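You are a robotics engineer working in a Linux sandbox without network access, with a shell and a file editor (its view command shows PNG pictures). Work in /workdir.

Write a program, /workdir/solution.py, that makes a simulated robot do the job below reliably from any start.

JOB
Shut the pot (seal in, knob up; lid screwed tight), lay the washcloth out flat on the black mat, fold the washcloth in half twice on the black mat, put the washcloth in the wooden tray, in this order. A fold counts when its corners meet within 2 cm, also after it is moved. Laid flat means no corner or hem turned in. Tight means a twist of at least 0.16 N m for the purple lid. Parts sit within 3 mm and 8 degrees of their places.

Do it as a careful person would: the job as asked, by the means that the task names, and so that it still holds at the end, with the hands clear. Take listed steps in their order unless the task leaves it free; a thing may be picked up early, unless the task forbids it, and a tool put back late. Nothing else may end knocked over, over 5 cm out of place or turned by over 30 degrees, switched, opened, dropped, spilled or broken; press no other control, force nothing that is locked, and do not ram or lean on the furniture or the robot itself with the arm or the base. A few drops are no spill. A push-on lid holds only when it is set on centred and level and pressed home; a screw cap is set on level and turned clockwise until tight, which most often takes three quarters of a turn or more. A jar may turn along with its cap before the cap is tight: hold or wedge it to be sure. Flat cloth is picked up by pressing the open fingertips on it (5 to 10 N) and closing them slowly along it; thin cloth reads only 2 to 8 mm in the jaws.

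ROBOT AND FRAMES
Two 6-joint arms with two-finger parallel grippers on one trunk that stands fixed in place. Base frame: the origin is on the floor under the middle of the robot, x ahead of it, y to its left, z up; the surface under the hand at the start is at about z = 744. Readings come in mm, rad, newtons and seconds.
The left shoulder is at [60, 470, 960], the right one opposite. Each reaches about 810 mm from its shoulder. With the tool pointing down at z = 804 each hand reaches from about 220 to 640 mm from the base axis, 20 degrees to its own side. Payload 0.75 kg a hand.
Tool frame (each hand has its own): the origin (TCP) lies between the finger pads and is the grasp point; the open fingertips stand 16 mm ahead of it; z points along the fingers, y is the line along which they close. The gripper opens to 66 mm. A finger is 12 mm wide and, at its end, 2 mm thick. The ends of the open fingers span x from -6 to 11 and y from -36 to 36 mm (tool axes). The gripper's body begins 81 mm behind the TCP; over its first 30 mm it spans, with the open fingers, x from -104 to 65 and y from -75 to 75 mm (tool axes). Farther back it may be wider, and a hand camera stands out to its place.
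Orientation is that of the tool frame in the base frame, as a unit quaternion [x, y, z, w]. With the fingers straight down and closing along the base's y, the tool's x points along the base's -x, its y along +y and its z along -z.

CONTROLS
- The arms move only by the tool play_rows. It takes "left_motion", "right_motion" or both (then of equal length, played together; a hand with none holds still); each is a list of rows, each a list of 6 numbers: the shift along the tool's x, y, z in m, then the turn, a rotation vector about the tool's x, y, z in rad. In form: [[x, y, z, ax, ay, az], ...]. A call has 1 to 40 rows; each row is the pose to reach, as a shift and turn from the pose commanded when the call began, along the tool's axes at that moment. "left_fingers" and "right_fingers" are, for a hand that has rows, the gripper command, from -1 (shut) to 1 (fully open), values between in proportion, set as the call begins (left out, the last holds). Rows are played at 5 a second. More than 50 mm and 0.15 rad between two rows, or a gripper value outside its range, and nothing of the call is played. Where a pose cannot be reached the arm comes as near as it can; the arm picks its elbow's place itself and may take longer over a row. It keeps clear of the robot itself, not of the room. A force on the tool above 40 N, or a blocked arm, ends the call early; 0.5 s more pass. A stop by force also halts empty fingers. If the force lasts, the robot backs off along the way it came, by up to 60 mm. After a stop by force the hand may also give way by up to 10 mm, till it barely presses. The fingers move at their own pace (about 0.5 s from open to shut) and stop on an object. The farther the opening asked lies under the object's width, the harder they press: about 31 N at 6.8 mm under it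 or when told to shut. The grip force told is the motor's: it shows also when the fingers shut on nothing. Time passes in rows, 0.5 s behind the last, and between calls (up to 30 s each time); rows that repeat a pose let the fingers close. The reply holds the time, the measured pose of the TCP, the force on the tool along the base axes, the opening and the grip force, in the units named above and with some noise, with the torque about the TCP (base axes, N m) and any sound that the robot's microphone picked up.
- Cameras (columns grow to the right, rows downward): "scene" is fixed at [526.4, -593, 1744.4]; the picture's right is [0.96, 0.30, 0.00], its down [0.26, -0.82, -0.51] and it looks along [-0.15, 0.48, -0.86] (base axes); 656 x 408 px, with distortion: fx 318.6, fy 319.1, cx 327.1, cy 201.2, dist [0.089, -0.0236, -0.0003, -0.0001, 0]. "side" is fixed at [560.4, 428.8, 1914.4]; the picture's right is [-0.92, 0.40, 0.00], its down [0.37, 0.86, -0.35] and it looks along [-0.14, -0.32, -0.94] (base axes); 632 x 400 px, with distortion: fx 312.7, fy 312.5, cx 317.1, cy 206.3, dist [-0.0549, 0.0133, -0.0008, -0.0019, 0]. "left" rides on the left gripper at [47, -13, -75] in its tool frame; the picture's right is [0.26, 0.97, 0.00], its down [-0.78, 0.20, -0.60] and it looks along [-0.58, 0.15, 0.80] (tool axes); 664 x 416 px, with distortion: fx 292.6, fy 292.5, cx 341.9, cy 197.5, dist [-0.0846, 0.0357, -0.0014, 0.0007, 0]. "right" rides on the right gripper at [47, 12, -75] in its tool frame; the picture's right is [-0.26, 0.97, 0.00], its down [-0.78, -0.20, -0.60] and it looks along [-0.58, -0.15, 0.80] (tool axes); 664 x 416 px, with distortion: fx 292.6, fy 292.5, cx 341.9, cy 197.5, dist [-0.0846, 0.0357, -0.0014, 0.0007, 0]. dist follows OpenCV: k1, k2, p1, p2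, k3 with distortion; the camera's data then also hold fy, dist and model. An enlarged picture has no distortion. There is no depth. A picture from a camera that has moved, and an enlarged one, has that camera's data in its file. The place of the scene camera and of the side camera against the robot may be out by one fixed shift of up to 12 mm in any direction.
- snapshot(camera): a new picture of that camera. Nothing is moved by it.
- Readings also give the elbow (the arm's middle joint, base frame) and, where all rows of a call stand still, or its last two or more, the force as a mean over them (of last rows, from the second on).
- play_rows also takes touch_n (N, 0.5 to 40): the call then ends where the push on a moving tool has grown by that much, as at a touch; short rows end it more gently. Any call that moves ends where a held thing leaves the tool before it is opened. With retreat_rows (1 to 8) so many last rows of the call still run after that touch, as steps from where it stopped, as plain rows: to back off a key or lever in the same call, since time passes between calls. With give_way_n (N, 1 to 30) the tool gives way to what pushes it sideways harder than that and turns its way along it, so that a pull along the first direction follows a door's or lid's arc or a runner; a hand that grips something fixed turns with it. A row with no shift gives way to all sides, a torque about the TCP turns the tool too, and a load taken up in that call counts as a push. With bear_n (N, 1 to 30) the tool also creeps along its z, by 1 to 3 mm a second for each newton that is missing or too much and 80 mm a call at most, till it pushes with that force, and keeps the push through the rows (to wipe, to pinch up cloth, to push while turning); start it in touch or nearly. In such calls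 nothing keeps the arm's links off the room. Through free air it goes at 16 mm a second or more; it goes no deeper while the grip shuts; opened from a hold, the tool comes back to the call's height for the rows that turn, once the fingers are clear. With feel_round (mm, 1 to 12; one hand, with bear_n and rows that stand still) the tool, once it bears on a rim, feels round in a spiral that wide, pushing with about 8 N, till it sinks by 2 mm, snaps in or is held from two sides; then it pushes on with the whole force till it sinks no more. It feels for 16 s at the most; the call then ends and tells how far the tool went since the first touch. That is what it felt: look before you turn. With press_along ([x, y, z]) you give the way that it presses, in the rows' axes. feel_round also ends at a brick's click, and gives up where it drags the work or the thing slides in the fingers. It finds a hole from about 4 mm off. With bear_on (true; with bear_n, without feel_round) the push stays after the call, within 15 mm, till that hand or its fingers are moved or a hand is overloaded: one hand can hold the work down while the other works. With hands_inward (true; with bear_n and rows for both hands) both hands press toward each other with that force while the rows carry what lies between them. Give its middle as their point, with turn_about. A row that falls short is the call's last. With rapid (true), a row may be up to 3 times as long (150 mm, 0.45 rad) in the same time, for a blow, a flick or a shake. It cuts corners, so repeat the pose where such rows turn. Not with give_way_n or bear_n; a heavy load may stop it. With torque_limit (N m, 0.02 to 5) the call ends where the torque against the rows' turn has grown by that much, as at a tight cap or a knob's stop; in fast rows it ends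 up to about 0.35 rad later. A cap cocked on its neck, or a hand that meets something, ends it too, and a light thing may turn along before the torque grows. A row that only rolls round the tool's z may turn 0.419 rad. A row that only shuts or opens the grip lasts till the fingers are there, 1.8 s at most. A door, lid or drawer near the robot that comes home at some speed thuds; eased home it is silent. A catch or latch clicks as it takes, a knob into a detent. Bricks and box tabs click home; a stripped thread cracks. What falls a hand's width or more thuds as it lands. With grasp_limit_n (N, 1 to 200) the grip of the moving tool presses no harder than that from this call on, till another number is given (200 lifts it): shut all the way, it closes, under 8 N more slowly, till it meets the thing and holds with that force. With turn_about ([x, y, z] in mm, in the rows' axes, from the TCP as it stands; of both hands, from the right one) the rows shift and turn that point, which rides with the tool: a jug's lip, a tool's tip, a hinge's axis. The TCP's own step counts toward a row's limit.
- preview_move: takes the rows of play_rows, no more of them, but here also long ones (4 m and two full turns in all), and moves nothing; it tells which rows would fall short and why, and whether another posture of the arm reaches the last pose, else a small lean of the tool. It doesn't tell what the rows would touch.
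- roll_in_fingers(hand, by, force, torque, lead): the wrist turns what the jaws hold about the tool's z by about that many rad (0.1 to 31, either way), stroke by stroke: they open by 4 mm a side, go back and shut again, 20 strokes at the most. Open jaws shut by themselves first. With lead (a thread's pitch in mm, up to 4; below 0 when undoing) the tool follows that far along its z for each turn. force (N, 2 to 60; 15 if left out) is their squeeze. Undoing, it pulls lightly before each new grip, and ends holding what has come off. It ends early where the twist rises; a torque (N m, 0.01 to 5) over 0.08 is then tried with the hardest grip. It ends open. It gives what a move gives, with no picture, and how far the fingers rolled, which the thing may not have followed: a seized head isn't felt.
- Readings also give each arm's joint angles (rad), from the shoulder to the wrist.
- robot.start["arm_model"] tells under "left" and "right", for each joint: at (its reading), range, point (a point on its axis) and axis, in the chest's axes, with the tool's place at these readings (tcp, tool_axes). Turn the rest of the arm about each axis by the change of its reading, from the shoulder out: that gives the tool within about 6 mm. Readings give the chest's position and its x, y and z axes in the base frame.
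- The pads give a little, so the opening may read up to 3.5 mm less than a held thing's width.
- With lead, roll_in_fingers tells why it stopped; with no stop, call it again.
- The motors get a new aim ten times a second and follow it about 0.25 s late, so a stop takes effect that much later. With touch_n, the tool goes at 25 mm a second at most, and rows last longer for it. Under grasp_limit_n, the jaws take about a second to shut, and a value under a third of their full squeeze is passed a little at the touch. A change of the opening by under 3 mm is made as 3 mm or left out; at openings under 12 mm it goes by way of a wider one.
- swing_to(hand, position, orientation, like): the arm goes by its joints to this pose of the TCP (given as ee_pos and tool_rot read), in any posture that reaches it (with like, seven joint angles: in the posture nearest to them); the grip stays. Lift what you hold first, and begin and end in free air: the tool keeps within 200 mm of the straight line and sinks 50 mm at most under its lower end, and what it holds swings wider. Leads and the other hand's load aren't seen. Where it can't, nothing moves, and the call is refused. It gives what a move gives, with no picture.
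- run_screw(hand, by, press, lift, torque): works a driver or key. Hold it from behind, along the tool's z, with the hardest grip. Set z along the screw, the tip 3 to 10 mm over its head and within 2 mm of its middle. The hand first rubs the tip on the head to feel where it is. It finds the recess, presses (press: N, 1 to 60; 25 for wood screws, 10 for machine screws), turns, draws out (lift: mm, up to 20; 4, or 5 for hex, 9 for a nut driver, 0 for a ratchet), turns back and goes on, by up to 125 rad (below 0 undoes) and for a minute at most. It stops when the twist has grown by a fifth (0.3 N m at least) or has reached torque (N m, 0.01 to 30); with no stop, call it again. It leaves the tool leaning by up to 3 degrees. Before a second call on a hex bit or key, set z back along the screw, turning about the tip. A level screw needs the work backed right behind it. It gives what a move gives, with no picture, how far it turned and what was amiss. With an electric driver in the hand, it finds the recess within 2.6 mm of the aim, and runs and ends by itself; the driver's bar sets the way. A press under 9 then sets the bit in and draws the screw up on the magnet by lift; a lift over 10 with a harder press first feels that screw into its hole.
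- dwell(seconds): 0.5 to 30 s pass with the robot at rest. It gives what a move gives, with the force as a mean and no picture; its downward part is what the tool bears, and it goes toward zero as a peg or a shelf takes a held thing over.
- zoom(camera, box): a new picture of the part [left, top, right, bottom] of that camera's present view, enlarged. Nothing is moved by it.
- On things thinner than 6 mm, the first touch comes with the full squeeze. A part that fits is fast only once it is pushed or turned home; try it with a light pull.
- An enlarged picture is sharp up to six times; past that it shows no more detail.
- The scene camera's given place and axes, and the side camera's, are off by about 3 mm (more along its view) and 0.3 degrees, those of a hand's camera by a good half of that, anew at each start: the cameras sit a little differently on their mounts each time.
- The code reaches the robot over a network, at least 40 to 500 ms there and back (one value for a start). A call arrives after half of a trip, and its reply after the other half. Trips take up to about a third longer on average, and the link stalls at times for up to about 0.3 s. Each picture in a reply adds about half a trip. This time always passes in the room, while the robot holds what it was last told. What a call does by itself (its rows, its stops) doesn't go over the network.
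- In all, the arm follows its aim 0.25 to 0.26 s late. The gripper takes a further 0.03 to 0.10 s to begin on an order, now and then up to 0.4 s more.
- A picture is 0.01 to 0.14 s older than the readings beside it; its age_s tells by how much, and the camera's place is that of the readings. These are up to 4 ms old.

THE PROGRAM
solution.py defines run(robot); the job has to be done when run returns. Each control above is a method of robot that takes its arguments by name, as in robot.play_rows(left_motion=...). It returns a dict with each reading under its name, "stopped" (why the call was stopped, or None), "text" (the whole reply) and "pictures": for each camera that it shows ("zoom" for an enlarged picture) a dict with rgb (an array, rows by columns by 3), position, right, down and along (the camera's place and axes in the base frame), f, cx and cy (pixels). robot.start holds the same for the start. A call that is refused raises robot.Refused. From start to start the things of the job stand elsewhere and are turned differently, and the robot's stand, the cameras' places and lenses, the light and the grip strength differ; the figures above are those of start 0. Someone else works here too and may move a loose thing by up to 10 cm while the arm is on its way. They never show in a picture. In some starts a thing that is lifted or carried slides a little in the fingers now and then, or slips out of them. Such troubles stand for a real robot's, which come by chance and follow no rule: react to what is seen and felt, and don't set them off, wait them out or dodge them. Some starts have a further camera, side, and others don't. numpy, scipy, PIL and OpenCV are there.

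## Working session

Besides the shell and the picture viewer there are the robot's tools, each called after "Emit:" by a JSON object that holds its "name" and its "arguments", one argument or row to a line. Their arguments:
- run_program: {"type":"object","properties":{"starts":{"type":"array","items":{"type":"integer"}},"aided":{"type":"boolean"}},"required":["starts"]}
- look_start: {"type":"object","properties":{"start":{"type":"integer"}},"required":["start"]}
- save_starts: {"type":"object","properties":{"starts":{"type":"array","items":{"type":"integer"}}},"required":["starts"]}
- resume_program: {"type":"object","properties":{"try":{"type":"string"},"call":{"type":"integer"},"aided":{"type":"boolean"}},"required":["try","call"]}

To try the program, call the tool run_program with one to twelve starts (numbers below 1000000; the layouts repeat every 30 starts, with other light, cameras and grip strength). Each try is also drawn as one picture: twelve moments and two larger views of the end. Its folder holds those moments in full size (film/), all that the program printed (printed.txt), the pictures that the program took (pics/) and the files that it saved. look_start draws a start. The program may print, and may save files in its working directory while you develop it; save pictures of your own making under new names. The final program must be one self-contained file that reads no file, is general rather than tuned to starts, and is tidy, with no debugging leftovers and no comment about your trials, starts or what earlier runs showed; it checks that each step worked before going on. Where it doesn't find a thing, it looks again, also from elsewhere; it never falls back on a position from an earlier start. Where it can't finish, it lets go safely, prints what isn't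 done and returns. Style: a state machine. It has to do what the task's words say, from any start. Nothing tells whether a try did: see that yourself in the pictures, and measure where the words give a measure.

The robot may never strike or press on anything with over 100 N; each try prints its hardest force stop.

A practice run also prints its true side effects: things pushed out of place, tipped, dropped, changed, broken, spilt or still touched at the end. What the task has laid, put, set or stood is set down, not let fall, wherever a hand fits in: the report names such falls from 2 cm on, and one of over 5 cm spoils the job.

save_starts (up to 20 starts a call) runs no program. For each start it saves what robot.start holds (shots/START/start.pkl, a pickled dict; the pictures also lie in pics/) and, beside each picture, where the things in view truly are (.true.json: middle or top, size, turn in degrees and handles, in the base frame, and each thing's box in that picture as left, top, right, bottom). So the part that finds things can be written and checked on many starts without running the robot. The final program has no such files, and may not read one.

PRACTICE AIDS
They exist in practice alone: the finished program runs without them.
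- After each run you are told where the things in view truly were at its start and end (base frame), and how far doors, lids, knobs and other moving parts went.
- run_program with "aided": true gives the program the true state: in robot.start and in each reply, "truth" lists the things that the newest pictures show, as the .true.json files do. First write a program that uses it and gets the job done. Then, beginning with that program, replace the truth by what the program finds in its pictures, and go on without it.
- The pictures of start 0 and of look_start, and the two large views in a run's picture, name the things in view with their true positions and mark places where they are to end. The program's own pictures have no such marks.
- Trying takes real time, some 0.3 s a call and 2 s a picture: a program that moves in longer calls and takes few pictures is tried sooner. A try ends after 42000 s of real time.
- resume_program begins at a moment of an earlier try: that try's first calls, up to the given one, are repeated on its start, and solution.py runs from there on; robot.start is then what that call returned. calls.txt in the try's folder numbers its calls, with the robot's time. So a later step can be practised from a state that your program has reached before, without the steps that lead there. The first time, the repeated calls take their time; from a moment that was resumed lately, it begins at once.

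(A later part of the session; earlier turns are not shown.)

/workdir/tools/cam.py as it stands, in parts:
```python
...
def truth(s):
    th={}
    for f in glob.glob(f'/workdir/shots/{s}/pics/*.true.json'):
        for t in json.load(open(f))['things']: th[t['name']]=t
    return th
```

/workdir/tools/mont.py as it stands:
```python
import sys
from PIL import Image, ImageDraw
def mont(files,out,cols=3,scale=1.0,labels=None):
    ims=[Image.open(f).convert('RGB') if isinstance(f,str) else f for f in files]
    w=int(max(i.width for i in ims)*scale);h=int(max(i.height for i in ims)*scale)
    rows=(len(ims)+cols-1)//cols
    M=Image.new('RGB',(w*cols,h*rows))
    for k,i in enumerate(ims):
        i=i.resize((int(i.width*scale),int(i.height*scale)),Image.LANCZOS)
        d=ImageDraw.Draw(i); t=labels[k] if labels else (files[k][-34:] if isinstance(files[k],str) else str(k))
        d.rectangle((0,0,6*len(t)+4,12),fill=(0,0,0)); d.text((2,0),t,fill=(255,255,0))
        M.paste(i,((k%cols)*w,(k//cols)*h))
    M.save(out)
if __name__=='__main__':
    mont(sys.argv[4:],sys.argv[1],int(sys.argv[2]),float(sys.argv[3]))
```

```bash
cd /workdir && cat src/30_arm.py src/40_survey.py
```

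```text
class Arm:
    """One arm: its geometry, its calibration and the play that friction gives its joints."""

    PLAY = np.array([1.2, 10.5, 6.5, 0.8, 3.2, 2.4]) / 1000
    # Joint offsets, sag, shoulder shift, link lengths, and the camera mount's turn and shift.
    SPREAD = np.r_[0.02, 0.015, 0.015, 0.06, 0.06, 0.08, [0.008] * 3, 10, 10, 5, 2.5, 2.5, [0.005] * 3, [1.5] * 3]
    STRETCH = 575.0

    def __init__(self, name, start):
        model = start["arm_model"][name]
        points = np.array(model["point"], float)
        self.name = name
        self.side = 1.0 if name == LEFT else -1.0
        self.shoulder = np.array(start["chest position"]) + points[1]
        self.upper, self.fore = length(points[3] - points[1]), length(points[5] - points[3])
        self.hand = length(model["tcp"] - points[5])
        self.calibration = np.zeros(len(self.SPREAD))
        self.lag = np.zeros(6)
        self.fingers = None
        self.read(start)
        self.mount = self.reading.inverse() @ Picture(start["pictures"][name]).pose

    def read(self, reply):
        rotation = Rotation.from_quat(reply[self.name + "_tool_rot"]).as_matrix()
        self.reading = Pose(reply[self.name + "_ee_pos"], rotation)
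        self.opening = reply[self.name + "_opening"]
        self.force = np.array(reply.get(self.name + "_mean force", reply[self.name + "_force"]))
        self.moment = np.array(reply[self.name + "_moment"])

    @property
    def pose(self):
        return self.true_pose(self.reading)

    def wrist(self, pose):
        return pose.p - self.hand * pose.R[:, 2]

    def joints(self, pose):
        """The six joint axes, and a point on each, with the tool at this pose."""
        wrist = self.wrist(pose)
        span = wrist - self.shoulder
        pitch = unit([-span[1], span[0], 0.0])
        distance = min(length(span), self.upper + self.fore - 1)
        bend = np.arccos((self.upper ** 2 + distance ** 2 - self.fore ** 2) / (2 * self.upper * distance))
        elbow = self.shoulder + self.upper * turn(-bend * pitch) @ unit(span)
        forearm = unit(wrist - elbow)
        axes = np.array([UP, pitch, pitch, forearm, unit(np.cross(forearm, pose.R[:, 2])), pose.R[:, 2]])
        return axes, np.array([self.shoulder, self.shoulder, elbow, wrist, wrist, wrist])

    def jacobian(self, pose):
        axes, points = self.joints(pose)
        return np.hstack([axes, np.cross(axes, pose.p - points)]).T

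    def true_pose(self, reading, calibration=None, joints=None):
        x = self.calibration if calibration is None else calibration
        axes, points = joints or self.joints(reading)
        load = (points[3] + reading.p) / 2
        levers = (np.cross(load - points, -UP) * axes).sum(axis=1) / 400
        angles = x[:6] + np.array([0, x[6], x[7], x[8], x[8], 0]) * levers
        p, R = reading.p, reading.R
        for axis, point, angle in zip(axes[::-1], points[::-1], angles[::-1]):
            joint = turn(axis * angle)
            p, R = point + joint @ (p - point), joint @ R
        return Pose(p + x[9:12] + x[12] * unit(points[2] - points[1]) + x[13] * axes[3], R)

    def reading_for(self, pose):
        reading = pose
        for _ in range(3):
            reading = reading @ self.true_pose(reading).inverse() @ pose
        return reading

    def true_mount(self, calibration=None):
        x = self.calibration if calibration is None else calibration
        return self.mount.twisted(x[14:20])

    def place_picture(self, picture):
        """Gives a picture from this hand its calibrated pose."""
        if not hasattr(picture, "reading"):
            picture.reading = picture.pose @ self.mount.inverse()
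        picture.tool = self.true_pose(picture.reading)
        picture.pose = picture.tool @ self.true_mount()

    def calibrate(self, pictures, mat, reaches):
        """Fits the calibration to the mat's edges; returns how many edge points agree."""
        joints = [self.joints(picture.reading) for picture in pictures]
        for reach in reaches:
            matches = [mat.match_edge(picture, reach) for picture in pictures]

            def misses(x):
                mount = self.true_mount(x)
                return np.concatenate([match.misses(self.true_pose(match.picture.reading, x, j) @ mount)
                                       for match, j in zip(matches, joints)])

            self.calibration = robust_fit(misses, self.SPREAD, self.calibration, max(1.5, reach / 8), rounds=3)
            for picture in pictures:
                self.place_picture(picture)
        errors = np.abs(misses(self.calibration))
        log("calibrate", self.name, len(errors), (errors < 1.5).sum(), np.median(errors).round(2), np.degrees(self.calibration[:9]), self.calibration[9:14], np.degrees(self.calibration[14:17]), self.calibration[17:])  # DEV
        return int((errors < 1.5).sum())

    def reaches(self, pose, stretch=None):
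        axes, points = self.joints(pose)
        span = points[3] - self.shoulder
        roll = np.arccos(np.clip(axes[4] @ pose.R[:, 1], -1, 1))
        bend = np.arccos(axes[3] @ axes[5])
        return (length(span) < (stretch or self.STRETCH) and length(span[:2]) > 150
                and 0.3 < bend < 2.05 and roll < 2.8 and axes[4] @ axes[1] > 0.3)

    def azimuth(self, point):
        return bearing(np.asarray(point)[:2] - self.shoulder[:2])

    def rows(self, poses):
        """Rows that lead through these poses, with each joint's play taken up."""
        command = self.reading.twisted(self.jacobian(self.reading) @ self.lag)
        previous, lag, rows, lags = self.reading, self.lag, [], []
        for pose in poses:
            reading = self.reading_for(pose)
            jacobian = self.jacobian(reading)
            change = np.linalg.lstsq(jacobian, previous.twist_to(reading), rcond=None)[0]
            lag = np.clip(lag + change * self.PLAY / 0.0006, -self.PLAY, self.PLAY)
            row = command.inverse() @ reading.twisted(jacobian @ lag)
            rows.append(np.r_[row.p / 1000, rotation_vector(row.R)].round(5).tolist())
            lags.append(lag)
            previous = reading
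        return rows, lags


class Rig:
    """The robot: calibrated moves and pictures."""

    def __init__(self, robot):
        self.robot = robot
        self.left, self.right = Arm(LEFT, robot.start), Arm(RIGHT, robot.start)
        self.arms = (self.left, self.right)
        self.first = {name: Picture(data) for name, data in robot.start["pictures"].items()}
        self.fixed = {name: picture.pose for name, picture in self.first.items() if name not in (LEFT, RIGHT)}
        self.reply = robot.start

    def other(self, arm):
        return self.right if arm is self.left else self.left

    def call(self, control, **arguments):
        try:
            self.reply = getattr(self.robot, control)(**arguments)
        except self.robot.Refused as refusal:
            raise Trouble(f"{control} was refused: {refusal}") from refusal
        note_reply(control, arguments, self.reply)  # DEV
        if LEFT + "_ee_pos" in self.reply:
            for arm in self.arms:
                arm.read(self.reply)
        return self.reply

    def play(self, paths, openings=None, **options):
        """Plays a pose a row for each arm in paths; returns why it stopped early, if it did."""
        count = max(len(path) for path in paths.values())
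        for first in range(0, count, 40):
            arguments, lags = dict(options), {}
            for arm, path in paths.items():
                poses = (path + path[-1:] * (count - len(path)))[first:first + 40]
                arguments[arm.name + "_motion"], lags[arm] = arm.rows(poses)
                if openings and arm in openings:
                    arguments[arm.name + "_fingers"] = float(np.clip(2 * openings[arm] / FULL_OPENING - 1, -1, 1))
            stopped = self.call("play_rows", **arguments)["stopped"]
            for arm in paths:
                arm.lag = lags[arm][-1]
            if stopped:
                return stopped
        return None

    def move(self, goals, speed=170.0, rest=0, **options):
        """Leads each arm in straight legs through its goal or list of goals, all in step."""
        legs = {arm: [arm.pose] + (goal if isinstance(goal, list) else [goal]) for arm, goal in goals.items()}
        count = max(len(stops) for stops in legs.values())
        paths = {arm: [] for arm in goals}
        for k in range(1, count):
            starts = {arm: stops[min(k - 1, len(stops) - 1)] for arm, stops in legs.items()}
            twists = {arm: starts[arm].twist_to(stops[min(k, len(stops) - 1)]) for arm, stops in legs.items()}
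            rows = max(max(length(t[3:]) / (speed / 5), length(t[:3]) / 0.12) for t in twists.values())
            rows = max(1, int(np.ceil(rows)))
            for arm in goals:
                paths[arm] += [starts[arm].twisted(twists[arm] * i / rows) for i in range(1, rows + 1)]
        return self.play({arm: path + path[-1:] * rest for arm, path in paths.items()}, **options)

    def still(self, arms, rows=1, openings=None, **options):
        """Rows that stand still, to work the fingers or to bear on something."""
        for arm in arms:
            options[arm.name + "_motion"] = [[0.0] * 6] * rows
            if openings and arm in openings:
                options[arm.name + "_fingers"] = float(np.clip(2 * openings[arm] / FULL_OPENING - 1, -1, 1))
        return self.call("play_rows", **options)["stopped"]

    def look(self, camera, box=None):
        """A picture, enlarged if a box is given, with its calibrated pose."""
        if box is None:
            data = self.call("snapshot", camera=camera)["pictures"][camera]
        else:
            data = self.call("zoom", camera=camera, box=[int(round(v)) for v in box])["pictures"]["zoom"]
        picture = Picture(data, self.first[camera].table_colour)
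        if camera in self.fixed:
            picture.pose = self.fixed[camera]
        else:
            getattr(self, camera).place_picture(picture)
            picture.fingers = getattr(self, camera).fingers if box is None else None
        note_picture(camera, picture)  # DEV
        return picture

    def look_at(self, camera, points):
        """The part of a camera's view that holds these points, enlarged."""
        first = self.first[camera]
        if camera in self.fixed:
            pose = self.fixed[camera]
        else:
            pose = getattr(self, camera).pose @ getattr(self, camera).true_mount()
        pixels = np.clip(first.project(points, pose), 0, first.size)
        low, high = pixels.min(axis=0), pixels.max(axis=0)
        if (high - low).min() < 12:
            return self.look(camera)
        return self.look(camera, np.r_[low, high])


def within_reach(arm, pose):
    """The pose, drawn in towards the shoulder as far as it needs to be."""
    for _ in range(40):
        if length(arm.wrist(pose) - arm.shoulder) < arm.STRETCH - 15:
            break
        pose = pose.shifted(-10 * at_height(heading(arm.azimuth(pose.p)), 0.0))
    return pose


def rest_pose(arm):
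    return Pose(arm.shoulder + [230, -arm.side * 30, 60], tool_axes(-arm.side * 0.15))


def park(rig, arms=None):
    """Up first, then back beside the shoulder, where no view of the table is blocked."""
    goals = {}
    for arm in arms or rig.arms:
        here = arm.pose
        goals[arm] = [within_reach(arm, Pose(at_height(here.p, max(here.p[2], 880)), here.R)), rest_pose(arm)]
    rig.move(goals, speed=200)


# Places from the mat's middle (y to the arm's own side), height, yaw and tilt in degrees.
SURVEY_VIEWS = ((-200, 330, 990, -50, -15), (-200, 150, 1010, -25, -10), (-230, 150, 900, 10, 15),
                (-60, 160, 890, -50, 30), (20, 230, 960, -115, 20), (-120, 260, 930, -80, 0))


def calibrate_arms(rig, mat):
    pictures = {arm: [] for arm in rig.arms}
    for x, y, z, yaw, tilt in SURVEY_VIEWS:
        goals = {}
        for arm in rig.arms:
            place = at_height(mat.place([x, arm.side * y]), z)
            axes = tool_axes(arm.side * np.radians(yaw), np.radians(tilt), arm.azimuth(place))
            goals[arm] = within_reach(arm, Pose(place, axes))
        rig.move(goals, speed=200, rest=2)
        for arm in rig.arms:
            pictures[arm].append(rig.look(arm.name))
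    for arm in rig.arms:
        arm.fingers = finger_mask(pictures[arm])
    return all([arm.calibrate(pictures[arm], mat, (60, 40, 20, 10, 5)) > 150 for arm in rig.arms])
```

```bash
cd /workdir && cat src/60_clothview.py src/65_clothmoves.py src/dev.py exp/base.py exp/c2.py
```

```text
CLOTH_SIDE = 300.0
CLOTH_Z = MAT_Z + 1.5


def disc(radius):
    size = 2 * int(round(radius)) + 1
    return cv2.getStructuringElement(cv2.MORPH_ELLIPSE, (size, size))


def yellowness(colour):
    return -0.5 * colour[..., 0] + 2 * colour[..., 1]


def finger_mask(pictures):
    """Pixels that are dark in all of a hand's pictures."""
    light = np.sort([picture.colour[..., 2] for picture in pictures], axis=0)[-2]
    return cv2.dilate((light < -0.85).astype(np.uint8), disc(5)).astype(np.float32)


class ClothView:
    """The cloth as several pictures show it from above."""

    def __init__(self, plan, pictures, z=CLOTH_Z):
        self.plan = plan
        self.masks, self.seen, self.stripes = [], [], []
        for picture in pictures:
            colour = plan.draw(picture, z)
            seen = np.isfinite(colour[..., 0])
            if getattr(picture, "fingers", None) is not None:
                seen &= plan.draw(picture, z, picture.fingers) < 0.5
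            yellow = ((yellowness(colour) > 0.62) & seen).astype(np.uint8)
            yellow = cv2.morphologyEx(yellow, cv2.MORPH_OPEN, disc(2 / plan.step))
            mask = cv2.morphologyEx(yellow, cv2.MORPH_CLOSE, disc(16 / plan.step)) > 0
            self.masks.append(mask)
            self.seen.append(seen)
            self.stripes.append(mask & (yellow == 0))
        masks, seen = np.array(self.masks), np.array(self.seen)
        mask = (masks & seen).any(axis=0) & (masks | ~seen).all(axis=0)
        contours = cv2.findContours(mask.astype(np.uint8), cv2.RETR_EXTERNAL, cv2.CHAIN_APPROX_NONE)[0]
        contour = max(contours, key=cv2.contourArea)
        self.area = cv2.contourArea(contour) * plan.step ** 2
        self.mask = cv2.drawContours(np.zeros(plan.shape, np.uint8), [contour], -1, 1, -1) > 0
        outline = plan.place(contour[:, 0])
        outline = np.mean([np.roll(outline, k, axis=0) for k in range(-2, 3)], axis=0)
        run = np.r_[0, np.cumsum(np.linalg.norm(np.diff(outline, axis=0, append=outline[:1]), axis=1))]
        marks = np.arange(0, run[-1], 2.0)
        self.outline = np.column_stack([np.interp(marks, run[:-1], c, period=run[-1]) for c in outline.T])
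        self.middle = plan.xy[self.mask].mean(axis=0)
        dump('view', np.hstack([plan.draw(p, z, p.rgb.astype(np.float32)) * (0.5 + 0.5 * s[..., None]) + 255 * (cv2.morphologyEx(self.mask.astype(np.uint8), cv2.MORPH_GRADIENT, disc(1))[..., None] * [1, 0, 0]) * 0 for p, s in zip(pictures, self.seen)]))  # DEV

    def along(self, index, distance):
        return self.outline[(index + np.round(np.asarray(distance) / 2).astype(int)) % len(self.outline)]


def carry_pose(arm, tip, yaw, least_tilt=0.0):
    """Fingertips at tip, swung out from the shoulder no more than reach demands."""
    for tilt in np.arange(least_tilt, 1.6, 0.03):
        pose = Pose.with_tip(tip, tool_axes(yaw, tilt, arm.azimuth(tip)))
        if arm.reaches(pose, arm.STRETCH - 10):
            return pose
    return None


def pinch_pose(arm, tip, yaw, freedom=0.0):
    """Both fingertips level at tip, closing across yaw give or take freedom; None if out of reach."""
    best, best_cost = None, np.inf
    azimuth = arm.azimuth(tip)
    for change in np.arange(-freedom, freedom + 0.01, 0.1) if freedom else [0.0]:
        turned = azimuth + wrap(yaw + change - azimuth, np.pi)
        for tilt in np.arange(0.0, 0.8, 0.04):
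            pose = Pose.with_tip(tip, tool_axes(turned, tilt))
            if arm.reaches(pose):
                cost = 2 * tilt ** 2 + change ** 2
                if cost < best_cost:
                    best, best_cost = pose, cost
                    best.yaw = turned
                break
    return best


def watch_pose(arm, target, height=450.0, away=290.0):
    """The camera sees target between the open fingers."""
    azimuth = arm.azimuth(target)
    for away in np.arange(away, 500, 10):
        tilt = np.arctan2(away, height) - 0.52
        axes = tool_axes(azimuth + arm.side * 0.27, tilt, azimuth)
        pose = Pose(at_height(target[:2] - away * heading(azimuth), MAT_Z + height) - axes @ arm.mount.p, axes)
        if arm.reaches(pose):
            break
    return pose


import pickle, time, io, traceback  # DEV
np.set_printoptions(precision=1, suppress=True, linewidth=220)  # DEV
_DEV = dict(calls=0, t=0.0, truth={}, f=None, quiet=False, t0=time.time())  # DEV
TRUTH = _DEV['truth']  # DEV
def log(*a):  # DEV
    if _DEV['quiet']: print(*a); return  # DEV
    if _DEV['f'] is None: _DEV['f'] = open('log.txt', 'w')  # DEV
    a = [round(float(x), 2) if isinstance(x, (float, np.floating)) else x for x in a]  # DEV
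    print('[%d %.0fs]' % (_DEV['calls'], _DEV['t']), *a, file=_DEV['f'], flush=True)  # DEV
def note_reply(control, args, r):  # DEV
    _DEV['calls'] += 1; _DEV['t'] = r.get('time', _DEV['t'])  # DEV
    for t in r.get('truth') or []: TRUTH[t['name']] = t  # DEV
    if r.get('stopped'): log('   stopped:', r['stopped'])  # DEV
    extra = {k: v for k, v in r.items() if not (k in ('stopped', 'text', 'time', 'truth', 'pictures', 'taken', 'arm_model') or k.startswith(('left_', 'right_', 'chest')) or 'joints allow' in k or 'of its own' in k)}  # DEV
    if extra: log('   told:', extra)  # DEV
def note_picture(camera, p):  # DEV
    d = {k: v for k, v in vars(p).items() if k not in ('rgb', 'colour', 'fingers')}  # DEV
    d = {k: (v.p, v.R) if isinstance(v, Pose) else v for k, v in d.items()}  # DEV
    p.number = _DEV['calls']  # DEV
    _DEV.setdefault('pics', {})[_DEV['calls']] = dict(d, camera=camera, truth=dict(TRUTH), rgb=cv2.imencode('.png', p.rgb)[1] if _DEV.get('keep') else None, fingers=cv2.imencode('.png', p.fingers.astype(np.uint8))[1] if getattr(p, 'fingers', None) is not None else None)  # DEV
def keep(name, value):  # DEV
    pickle.dump(value, open(name + '.pkl', 'wb'))  # DEV
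def dump(name, rgb):  # DEV
    if not _DEV['quiet']: cv2.imwrite('d%03d_%s.jpg' % (_DEV['calls'], name), np.nan_to_num(rgb).astype(np.uint8)[..., ::-1])  # DEV
def finish_dev():  # DEV
    keep('pics', _DEV.get('pics', {})); log('real seconds', time.time() - _DEV['t0'])  # DEV
def begin(robot):
    rig=Rig(robot); note_reply('start',{},robot.start); _DEV['calls']=0
    mat=find_mat(rig.first['scene']); calibrate_arms(rig,mat); park(rig)
    rig.off=np.r_[mat.centre-TRUTH['black mat']['top'][:2],0] if TRUTH else np.zeros(3)
    return rig,mat
def corners(rig): return np.array(TRUTH['washcloth']['own_corners'])+rig.off
def st(tag,*arms):
    for a in arms: log(tag,a.name,'tip',a.pose.tip,'F',a.force,'open',a.opening)
def see(rig,centre,half=230,zs=(744,),cams=('scene','side')):
    box=np.array([[centre[0]+a*half,centre[1]+b*half,z] for a in(-1,1) for b in(-1,1) for z in zs])
    P=[rig.look_at(c,box) for c in cams]
    if TRUTH: log('cloth',corners(rig).tolist().__repr__() if 0 else corners(rig).round(0).astype(int).tolist(),'open',TRUTH['washcloth']['lies_open'],'top',TRUTH['washcloth']['top_z'])
    return P
def lean(arm,tip,yaw,stretch=555):
    for t in np.radians(np.arange(0,46,3)):
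        s=1 if np.cos(yaw-arm.azimuth(tip))>0 else -1
        P=Pose.with_tip(tip,tool_axes(yaw,s*t))
        if length(arm.wrist(P)-arm.shoulder)<stretch: break
    return P
def pinch(rig,goals,opening=40,force=6,limit=None):
    rig.move({a:[P.shifted([0,0,70]),P.shifted([0,0,12])] for a,P in goals.items()},openings={a:opening for a in goals},rest=1)
    st('over',*goals)
    for a in goals:
        rig.still([a],8,bear_n=force,press_along=(a.pose.R.T@-UP).tolist()); st('bear',a)
        kw={} if limit is None else dict(grasp_limit_n=limit)
        rig.still([a],6,{a:0},bear_n=force,press_along=(a.pose.R.T@-UP).tolist(),**kw); st('shut',a)
def watch(rig,arms,target):
    rig.move({a:[within_reach(a,Pose(at_height(a.pose.p,max(a.pose.p[2],860)),a.pose.R)),watch_pose(a,target)] for a in arms},speed=200,rest=2,openings={a:66 for a in arms})
    P=[rig.look(a.name) for a in arms]
    if TRUTH: log('cloth',corners(rig).round(0).astype(int).tolist(),'open',TRUTH['washcloth']['lies_open'],'top',TRUTH['washcloth']['top_z'])
    return ClothView(Plan(target,(280,320),2),P)
def pinch2(rig,goals,opening=44,force=6):
    rig.move({a:[within_reach(a,P.shifted([0,0,90])),P.shifted([0,0,20]),P.shifted([0,0,8])] for a,P in goals.items()},openings={a:opening for a in goals})
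    for a in goals:
        d=(a.pose.R.T@-UP).tolist()
        rig.still([a],5,bear_n=force,press_along=d); st('bear',a)
        rig.still([a],3,{a:0},bear_n=force,press_along=d,grasp_limit_n=30); st('shut',a)
        a.yaw=goals[a].yaw
def lead(rig,tracks,speed=150,**kw):
    goals={}
    for a,tr in tracks.items():
        goals[a]=[]
        for tip,yaw in tr:
            tip=np.array(tip,float)
            while (P:=carry_pose(a,tip,yaw)) is None: tip=tip+8*unit(a.shoulder-tip)
            goals[a].append(P); a.yaw=yaw
    rig.move(goals,speed=speed,**kw)
def seg(a,b,ya,yb,n): return [(np.array(a)+(np.array(b)-a)*i/n,ya+(yb-ya)*i/n) for i in range(1,n+1)]
def trail(rig,mat,a,over):
    S=at_height(mat.place([-170,-a.side*150]),MAT_Z+430); E=mat.place([90,a.side*190])
    E=a.shoulder[:2]+unit(E-a.shoulder[:2])*min(680,length(E-a.shoulder[:2]))
    t=a.pose.tip; y=a.azimuth(S)*.8
    U=at_height(over,MAT_Z+400)
    lead(rig,{a:[(t+[0,0,40],a.yaw)]+seg(t+[0,0,40],U,a.yaw,a.yaw,4)+seg(U,S,a.yaw,y,4)},speed=200,rest=3)
    see(rig,a.pose.p,120,(760,1180),cams=('scene',))
    S=a.pose.tip; M=at_height(S[:2]+.85*(E-S[:2]),MAT_Z+60)
    lead(rig,{a:seg(S,M,y,y,6)+[(at_height(E,MAT_Z+20),y)]},speed=150,rest=1); st('trailed',a)
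def release(rig,arms):
    rig.still(arms,2,{a:40 for a in arms})
def tailcorner(v,head):
    i=int(np.argmax(np.linalg.norm(v.outline-head[:2],axis=1)))
    d1=unit(v.along(i,50)-v.along(i,10)); d2=unit(v.along(i,-50)-v.along(i,-10))
    log('tail',v.outline[i],'angle',np.degrees(np.arccos(d1@d2)),'to head',np.degrees(np.arccos(d1@unit(head[:2]-v.outline[i]))),'len',length(head[:2]-v.outline[i]))
    return i,d1,d2
def run(robot):
  try:
    rig,mat=begin(robot); L,R=rig.arms; _DEV['keep']=True
    rig.move({R:within_reach(R,Pose(rest_pose(R).p,rest_pose(R).R))})
    c=np.array(TRUTH['washcloth']['centre'])+rig.off
    v=watch(rig,[L],c)
    i=int(np.argmax(v.outline@unit([0.3,-1]))); p=v.outline[i]; d=unit(v.middle-p)
    pinch2(rig,{L:pinch_pose(L,at_height(p+18*d,748),bearing(d),1.2)})
    trail(rig,mat,L,v.middle); head=L.pose.tip; release(rig,[L])
    v=watch(rig,[L,R],mat.centre); i,d1,d2=tailcorner(v,head)
    k=max((1,-1),key=lambda k:length(v.along(i,k*110)-v.outline[i])); q=v.along(i,k*85); t=unit(v.along(i,k*100)-v.along(i,k*70)); n=across(t)*np.sign(across(t)@(d1+d2))
    park(rig,[L])
    pinch2(rig,{R:pinch_pose(R,at_height(q+8*n,745),bearing(t),1.2)},opening=36)
    trail(rig,mat,R,v.middle); head=R.pose.tip
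    v=watch(rig,[L],mat.centre); i,d1,d2=tailcorner(v,head); b=unit(d1+d2)
    pinch2(rig,{L:pinch_pose(L,at_height(v.outline[i]+24*b,745),bearing(b),.8)},opening=50)
    W=length(L.pose.tip-R.pose.tip)-10; log('W',W)
    def both(x,z): return {a:at_height(mat.place([x,a.side*W/2]),MAT_Z+z) for a in rig.arms}
    A=both(-200,270); B=both(60,40); C=both(100,15)
    yl=L.yaw+wrap(bearing((L.pose.tip-R.pose.tip))-np.pi/2)*-1; yr=R.yaw+wrap(bearing((L.pose.tip-R.pose.tip))-np.pi/2)*-1
    Y={L:np.clip(yl,-2.2,1.0),R:np.clip(yr,-1.0,2.2)}
    lead(rig,{a:seg(a.pose.tip,at_height(a.pose.tip,MAT_Z+250),a.yaw,a.yaw,2)+seg(at_height(a.pose.tip,MAT_Z+250),A[a],a.yaw,Y[a],3) for a in rig.arms},rest=3)
    see(rig,mat.place([-200,0]),200,(760,1050),cams=('scene',))
    lead(rig,{a:seg(A[a],B[a],Y[a],Y[a],4)+[(C[a],Y[a])] for a in rig.arms},rest=1)
    release(rig,rig.arms); v=watch(rig,[L,R],mat.centre)
  finally: finish_dev()
```

```bash
cd /workdir && ls runs/008_start9 runs/008_start9/pics runs/008_start9/film; cat runs/008_start9/log.txt; ls runs
```

```text
runs/008_start9:
calls.txt
d022_view.jpg
d032_view.jpg
d041_view.jpg
d051_view.jpg
film
film.png
log.txt
pics
pics.pkl
printed.txt
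solution.py

runs/008_start9/film:
00_0s.png
01_6s.png
02_21s.png
03_26s.png
04_33s.png
05_50s.png
06_56s.png
07_72s.png
08_78s.png
09_85s.png
10_101s.png
11_106s.png

runs/008_start9/pics:
000_left.json
000_left.png
000_right.json
000_right.png
000_scene.json
000_scene.png
000_side.json
000_side.png
002_left.json
002_left.png
003_right.json
003_right.png
006_left.json
006_left.png
007_right.json
007_right.png
009_left.json
009_left.png
010_right.json
010_right.png
013_left.json
013_left.png
014_right.json
014_right.png
016_left.json
016_left.png
017_right.json
017_right.png
020_left.json
020_left.png
021_right.json
021_right.png
026_left.json
026_left.png
033_zoom.json
033_zoom.png
039_left.json
039_left.png
040_right.json
040_right.png
048_zoom.json
048_zoom.png
052_left.json
052_left.png
059_zoom.json
059_zoom.png
064_left.json
064_left.png
065_right.json
065_right.png
[18 21s] calibrate left 567 565 0.14 [-0.7  0.6 -0.6  1.3  0.5 -0.9 -0.3 -0.2 -0.2] [ 0.1  0.7 -1.4  3.3  1.5] [ 0.1 -0.  -0. ] [-2.6  0.6  1.7]
[18 21s] calibrate right 521 521 0.14 [-0.2  0.3 -0.1  0.   1.1  3.3 -0.2 -0.1 -0.2] [ 3.1 -5.5 -1.6  3.4  0.1] [ 0.1 -0.2  0. ] [-1.8 -0.   1.4]
[22 28s] cloth [[566, 406, 741], [596, 318, 746], [499, 461, 741], [571, 543, 744]] open 0.24 top 815.0
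[24 34s] bear left tip [608.6 379.3 746.9] F [-4.8  1.5  4.2] open 44.1
[25 37s] shut left tip [611.9 378.3 743.8] F [-3.4  0.8  8.4] open 1.7
[27 44s] cloth [[319, -111, 1115], [365, -121, 885], [332, -129, 799], [396, -87, 960]] open 0.1 top 1167.0
[28 50s] trailed left tip [582.1 232.6 760.8] F [-4.3  1.6  2. ] open 1.5
[32 56s] cloth [[551, 210, 747], [457, -17, 745], [357, -28, 745], [522, 60, 745]] open 0.45 top 773.0
[32 56s] tail [355.1 -25.2] angle 86.53 to head 25.23 len 343.45
[35 64s] bear right tip [340.8  60.1 747.4] F [-4.8 -8.4  5.8] open 35.7
[36 66s] shut right tip [347.4  60.2 747.7] F [-2.4 -6.3  6.4] open 0.0
[38 72s] cloth [[552, 211, 748], [452, -19, 745], [355, -26, 745], [522, 60, 745]] open 0.44 top 771.0
[39 78s] trailed right tip [ 579.4 -139.1  759.1] F [-7.1 -4.9  0.8] open 0.0
[41 81s] cloth [[552, 211, 748], [452, -19, 745], [355, -26, 745], [522, 60, 745]] open 0.44 top 771.0
[41 81s] tail [585.6 244. ] angle 50.17 to head 47.1 len 383.13
[43 87s] bear left tip [573.6 220.1 746.3] F [-8.5  3.8  7. ] open 50.4
[44 89s] shut left tip [573.1 218.7 747.2] F [-6.1  2.2  8.8] open 2.2
[44 89s] W 346.22
[46 94s] cloth [[280, 203, 1001], [362, 238, 792], [380, 128, 746], [280, 274, 808]] open 0.13 top 1036.0
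[51 105s] cloth [[565, 206, 749], [402, 219, 745], [368, 138, 770], [425, 269, 745]] open 0.3 top 801.0
[51 105s] real seconds 268.89
003_start0
005_start0
005_start14
005_start3
005_start8
006_start0
006_start33
007_start0
007_start8
008_start0
008_start1
008_start12
008_start14
008_start3
008_start6
008_start8
008_start9
```

View /workdir/runs/008_start9/film.png

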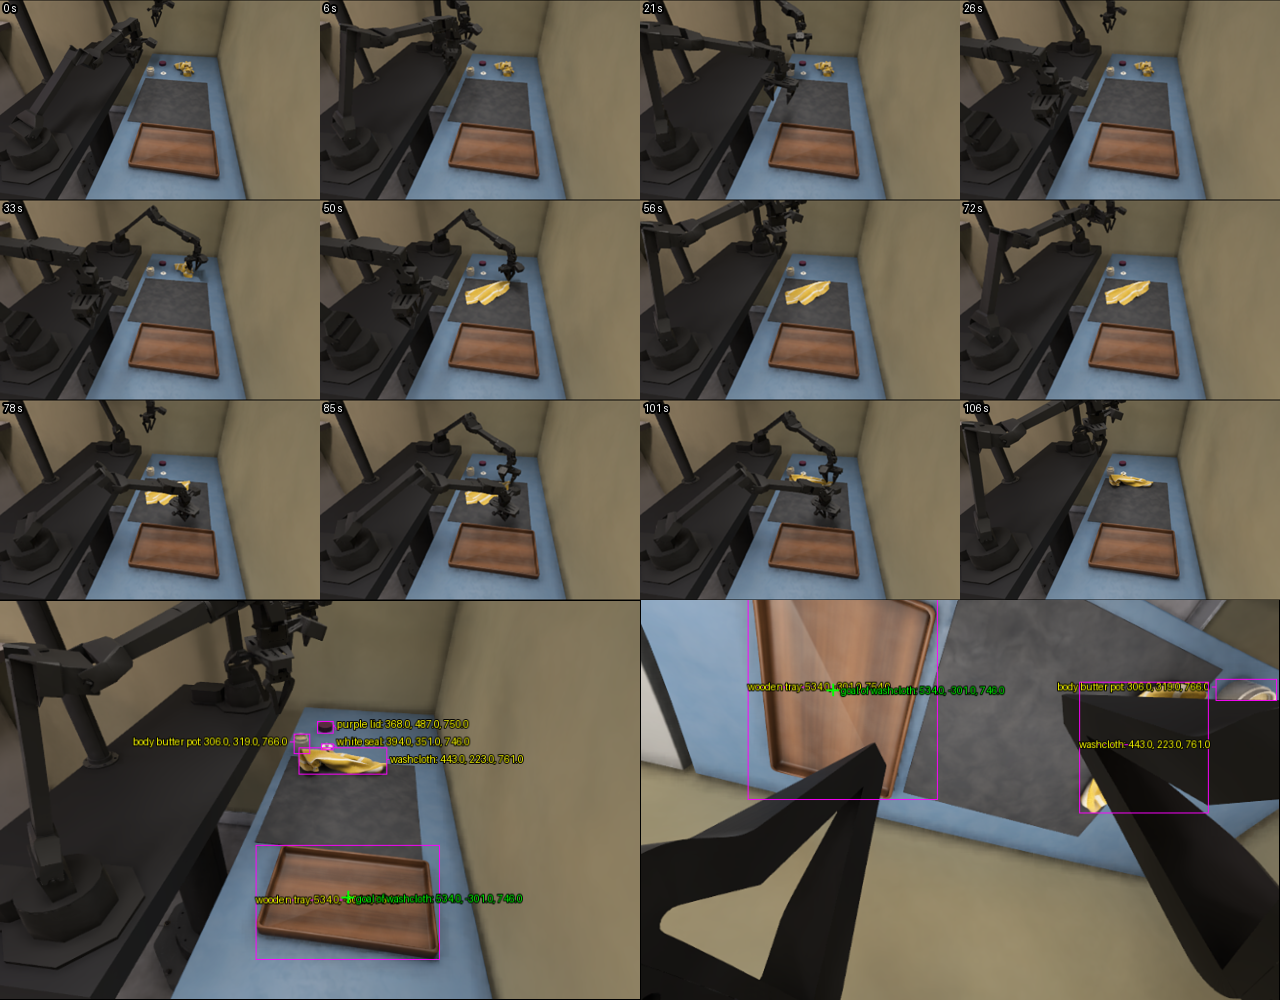

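```bash
cd /workdir && python3 tools/mont.py viz/a.png 2 1.0 runs/008_start9/d0*.jpg
```

```text
(no output)
```

View /workdir/viz/a.png

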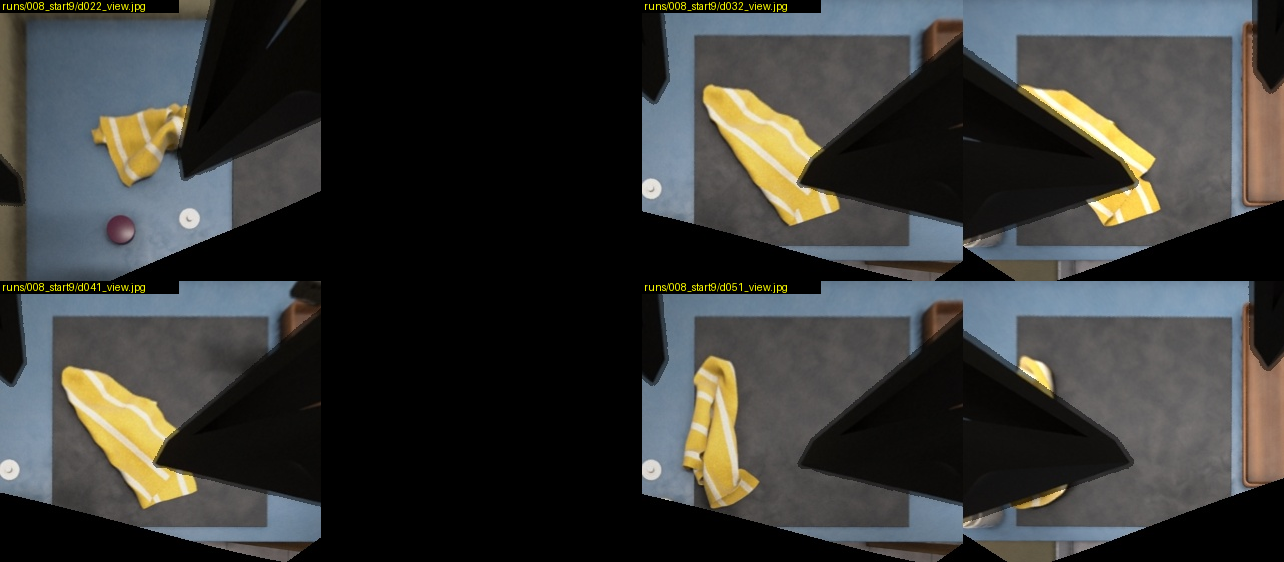

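```bash
cd /workdir && python3 tools/mont.py viz/a.png 2 0.95 runs/008_start9/pics/0{39,40,33,48,59,52}*.png; ls runs/007_start0/pics | head -60 | tr '\n' ' '
```

```text
000_left.json 000_left.png 000_right.json 000_right.png 000_scene.json 000_scene.png 000_side.json 000_side.png 002_left.json 002_left.png 003_right.json 003_right.png 006_left.json 006_left.png 007_right.json 007_right.png 009_left.json 009_left.png 010_right.json 010_right.png 013_left.json 013_left.png 014_right.json 014_right.png 016_left.json 016_left.png 017_right.json 017_right.png 020_left.json 020_left.png 021_right.json 021_right.png 023_zoom.json 023_zoom.png 024_zoom.json 024_zoom.png 030_left.json 030_left.png 031_zoom.json 031_zoom.png 032_zoom.json 032_zoom.png 034_left.json 034_left.png 037_zoom.json 037_zoom.png 038_zoom.json 038_zoom.png 039_left.json 039_left.png 043_zoom.json 043_zoom.png 044_zoom.json 044_zoom.png 048_zoom.json 048_zoom.png 049_zoom.json 049_zoom.png 
```

View /workdir/viz/a.png

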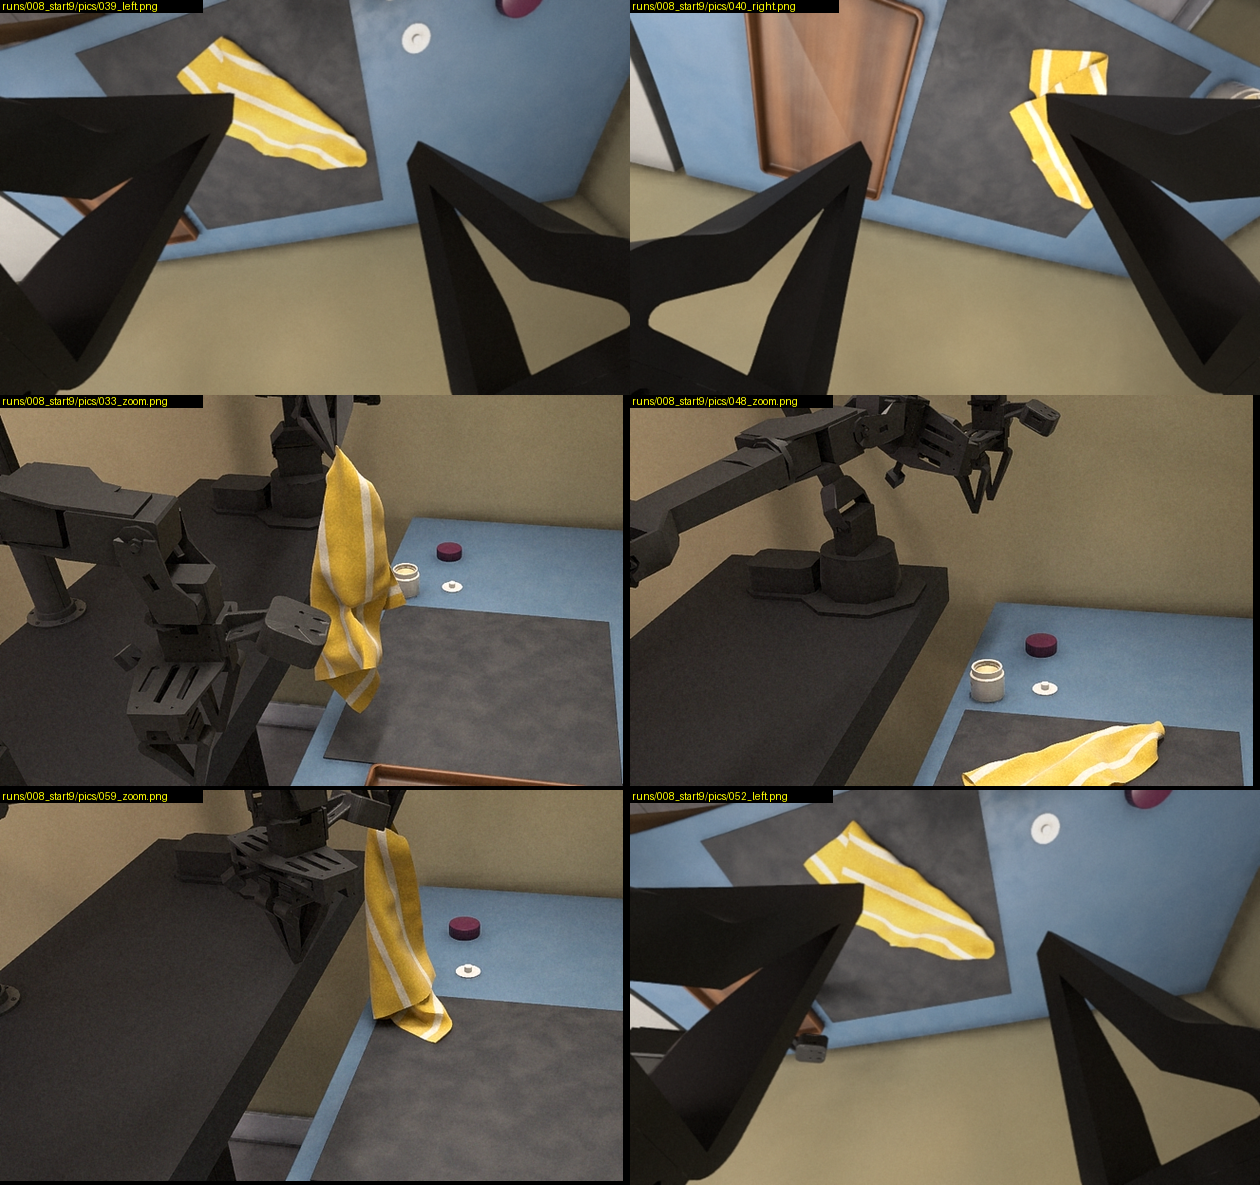

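```bash
cd /workdir && sed -n '1,5p;20,34p' runs/008_start9/calls.txt | cut -c1-170; cat tools/cam.py; python3 - <<'E'
import sys; sys.path.insert(0,'tools')
from cam import *
for s in range(30):
    t=truth(s)
    m=t['black mat']['top']; g=lambda n:[int(v) for v in np.array((t[n].get('centre') or t[n].get('top'))[:2])-m[:2]]
    print(s,[int(v) for v in m[:2]],'pot',g('body butter pot'),'seal',g('white seal'),'lid',g('purple lid'),'cloth',g('washcloth'),'tray',g('cloth tray'))
E
```

```text
1 3.1 s play_rows
2 3.4 s snapshot
3 3.8 s snapshot
4 6.2 s play_rows
5 6.4 s snapshot
20 26.1 s play_rows
21 28.2 s play_rows
22 28.4 s snapshot
23 32.6 s play_rows
24 34.3 s play_rows
25 36.7 s play_rows
26 44.1 s play_rows
27 44.4 s zoom
28 49.8 s play_rows
29 52.0 s play_rows
30 55.6 s play_rows
31 55.9 s snapshot
32 56.2 s snapshot
33 58.6 s play_rows
34 62.2 s play_rows
import pickle, json, glob, numpy as np, cv2
from PIL import Image
def load(png):
    p=json.load(open(png[:-4]+'.json'))
    for k in ('position','right','down','along'): p[k]=np.array(p[k],float)
    p['rgb']=np.array(Image.open(png).convert('RGB'))
    return p
def proj(p,X):
    R=np.array([p['right'],p['down'],p['along']]).T
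    d=(np.array(X,float)-p['position'])@R
    x=d[...,0]/d[...,2];y=d[...,1]/d[...,2]
    k1,k2,p1,p2,k3=p.get('dist',[0]*5);r2=x*x+y*y;g=1+k1*r2+k2*r2*r2
    return np.stack([p['cx']+p['f']*(x*g+2*p1*x*y+p2*(r2+2*x*x)),p['cy']+p.get('fy',p['f'])*(y*g+p1*(r2+2*y*y)+2*p2*x*y)],-1)
def ortho(p,x0,x1,y0,y1,res,z=744):
    xs=np.arange(x1,x0,-res); ys=np.arange(y1,y0,-res)
    X,Y=np.meshgrid(xs,ys,indexing='ij')
    u=proj(p,np.stack([X,Y,np.full_like(X,z,dtype=float)],-1)).astype(np.float32)
    return cv2.remap(p['rgb'],u[...,0],u[...,1],cv2.INTER_CUBIC)
def truth(s):
    th={}
    for f in glob.glob(f'/workdir/shots/{s}/pics/*.true.json'):
        for t in json.load(open(f))['things']: th[t['name']]=t
    return th
0 [490, 50] pot [-161, 321] seal [-80, 569] lid [-175, 414] cloth [67, 430] tray [5, -413]
1 [540, 0] pot [-95, 289] seal [-179, 307] lid [-128, 507] cloth [87, 368] tray [-8, -413]
2 [490, 50] pot [-173, 578] seal [-140, 302] lid [-165, 421] cloth [73, 377] tray [19, -372]
3 [590, 0] pot [-144, 355] seal [-175, 537] lid [-84, 480] cloth [25, 383] tray [-49, -382]
4 [540, 0] pot [-113, 305] seal [-114, 435] lid [-146, 519] cloth [80, 347] tray [-7, -401]
5 [590, 50] pot [-207, 273] seal [-100, 328] lid [-92, 519] cloth [70, 344] tray [71, -401]
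6 [490, 0] pot [-151, 287] seal [-165, 370] lid [-159, 462] cloth [82, 396] tray [-25, -400]
7 [540, 0] pot [-118, 301] seal [-127, 432] lid [-214, 456] cloth [86, 393] tray [8, -354]
8 [440, 0] pot [-57, 267] seal [-160, 385] lid [-93, 530] cloth [34, 392] tray [42, -371]
9 [490, 50] pot [-184, 269] seal [-96, 301] lid [-122, 437] cloth [60, 363] tray [44, -351]
10 [540, 0] pot [-103, 291] seal [-180, 431] lid [-187, 353] cloth [53, 368] tray [75, -400]
11 [440, 0] pot [-142, 301] seal [-207, 428] lid [-107, 467] cloth [94, 377] tray [58, -369]
12 [540, 0] pot [-149, 278] seal [-154, 436] lid [-70, 508] cloth [35, 326] tray [44, -380]
13 [490, 50] pot [-136, 379] seal [-222, 432] lid [-135, 477] cloth [89, 358] tray [3, -407]
14 [490, 50] pot [-151, 277] seal [-133, 394] lid [-155, 495] cloth [56, 382] tray [-27, -405]
15 [490, 50] pot [-138, 349] seal [-214, 353] lid [-148, 458] cloth [74, 352] tray [81, -377]
16 [540, 0] pot [-180, 265] seal [-105, 355] lid [-110, 463] cloth [83, 392] tray [-2, -396]
17 [540, 0] pot [-159, 340] seal [-173, 270] lid [-128, 439] cloth [94, 390] tray [-46, -378]
18 [490, 50] pot [-97, 322] seal [-179, 357] lid [-106, 542] cloth [96, 345] tray [-11, -374]
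19 [490, 0] pot [-154, 286] seal [-39, 560] lid [-173, 384] cloth [61, 314] tray [-7, -407]
20 [490, 50] pot [-137, 287] seal [-166, 535] lid [-115, 446] cloth [82, 347] tray [-25, -397]
21 [490, 0] pot [-86, 276] seal [-190, 306] lid [-89, 503] cloth [79, 361] tray [87, -377]
22 [490, 0] pot [-133, 288] seal [-143, 376] lid [-152, 474] cloth [90, 389] tray [68, -396]
23 [440, 100] pot [-124, 313] seal [-202, 342] lid [-163, 426] cloth [68, 364] tray [17, -409]
24 [490, 100] pot [-158, 293] seal [-188, 380] lid [-74, 502] cloth [77, 370] tray [32, -402]
25 [540, 0] pot [-235, 290] seal [-88, 281] lid [-47, 537] cloth [57, 357] tray [20, -387]
26 [540, 0] pot [-181, 287] seal [-165, 390] lid [-56, 545] cloth [89, 344] tray [46, -406]
27 [540, 0] pot [-148, 283] seal [-118, 377] lid [-151, 484] cloth [73, 379] tray [67, -371]
28 [490, 50] pot [-112, 314] seal [-155, 451] lid [-59, 521] cloth [66, 372] tray [41, -379]
29 [490, 0] pot [-142, 278] seal [-83, 524] lid [-175, 374] cloth [89, 399] tray [9, -372]
```

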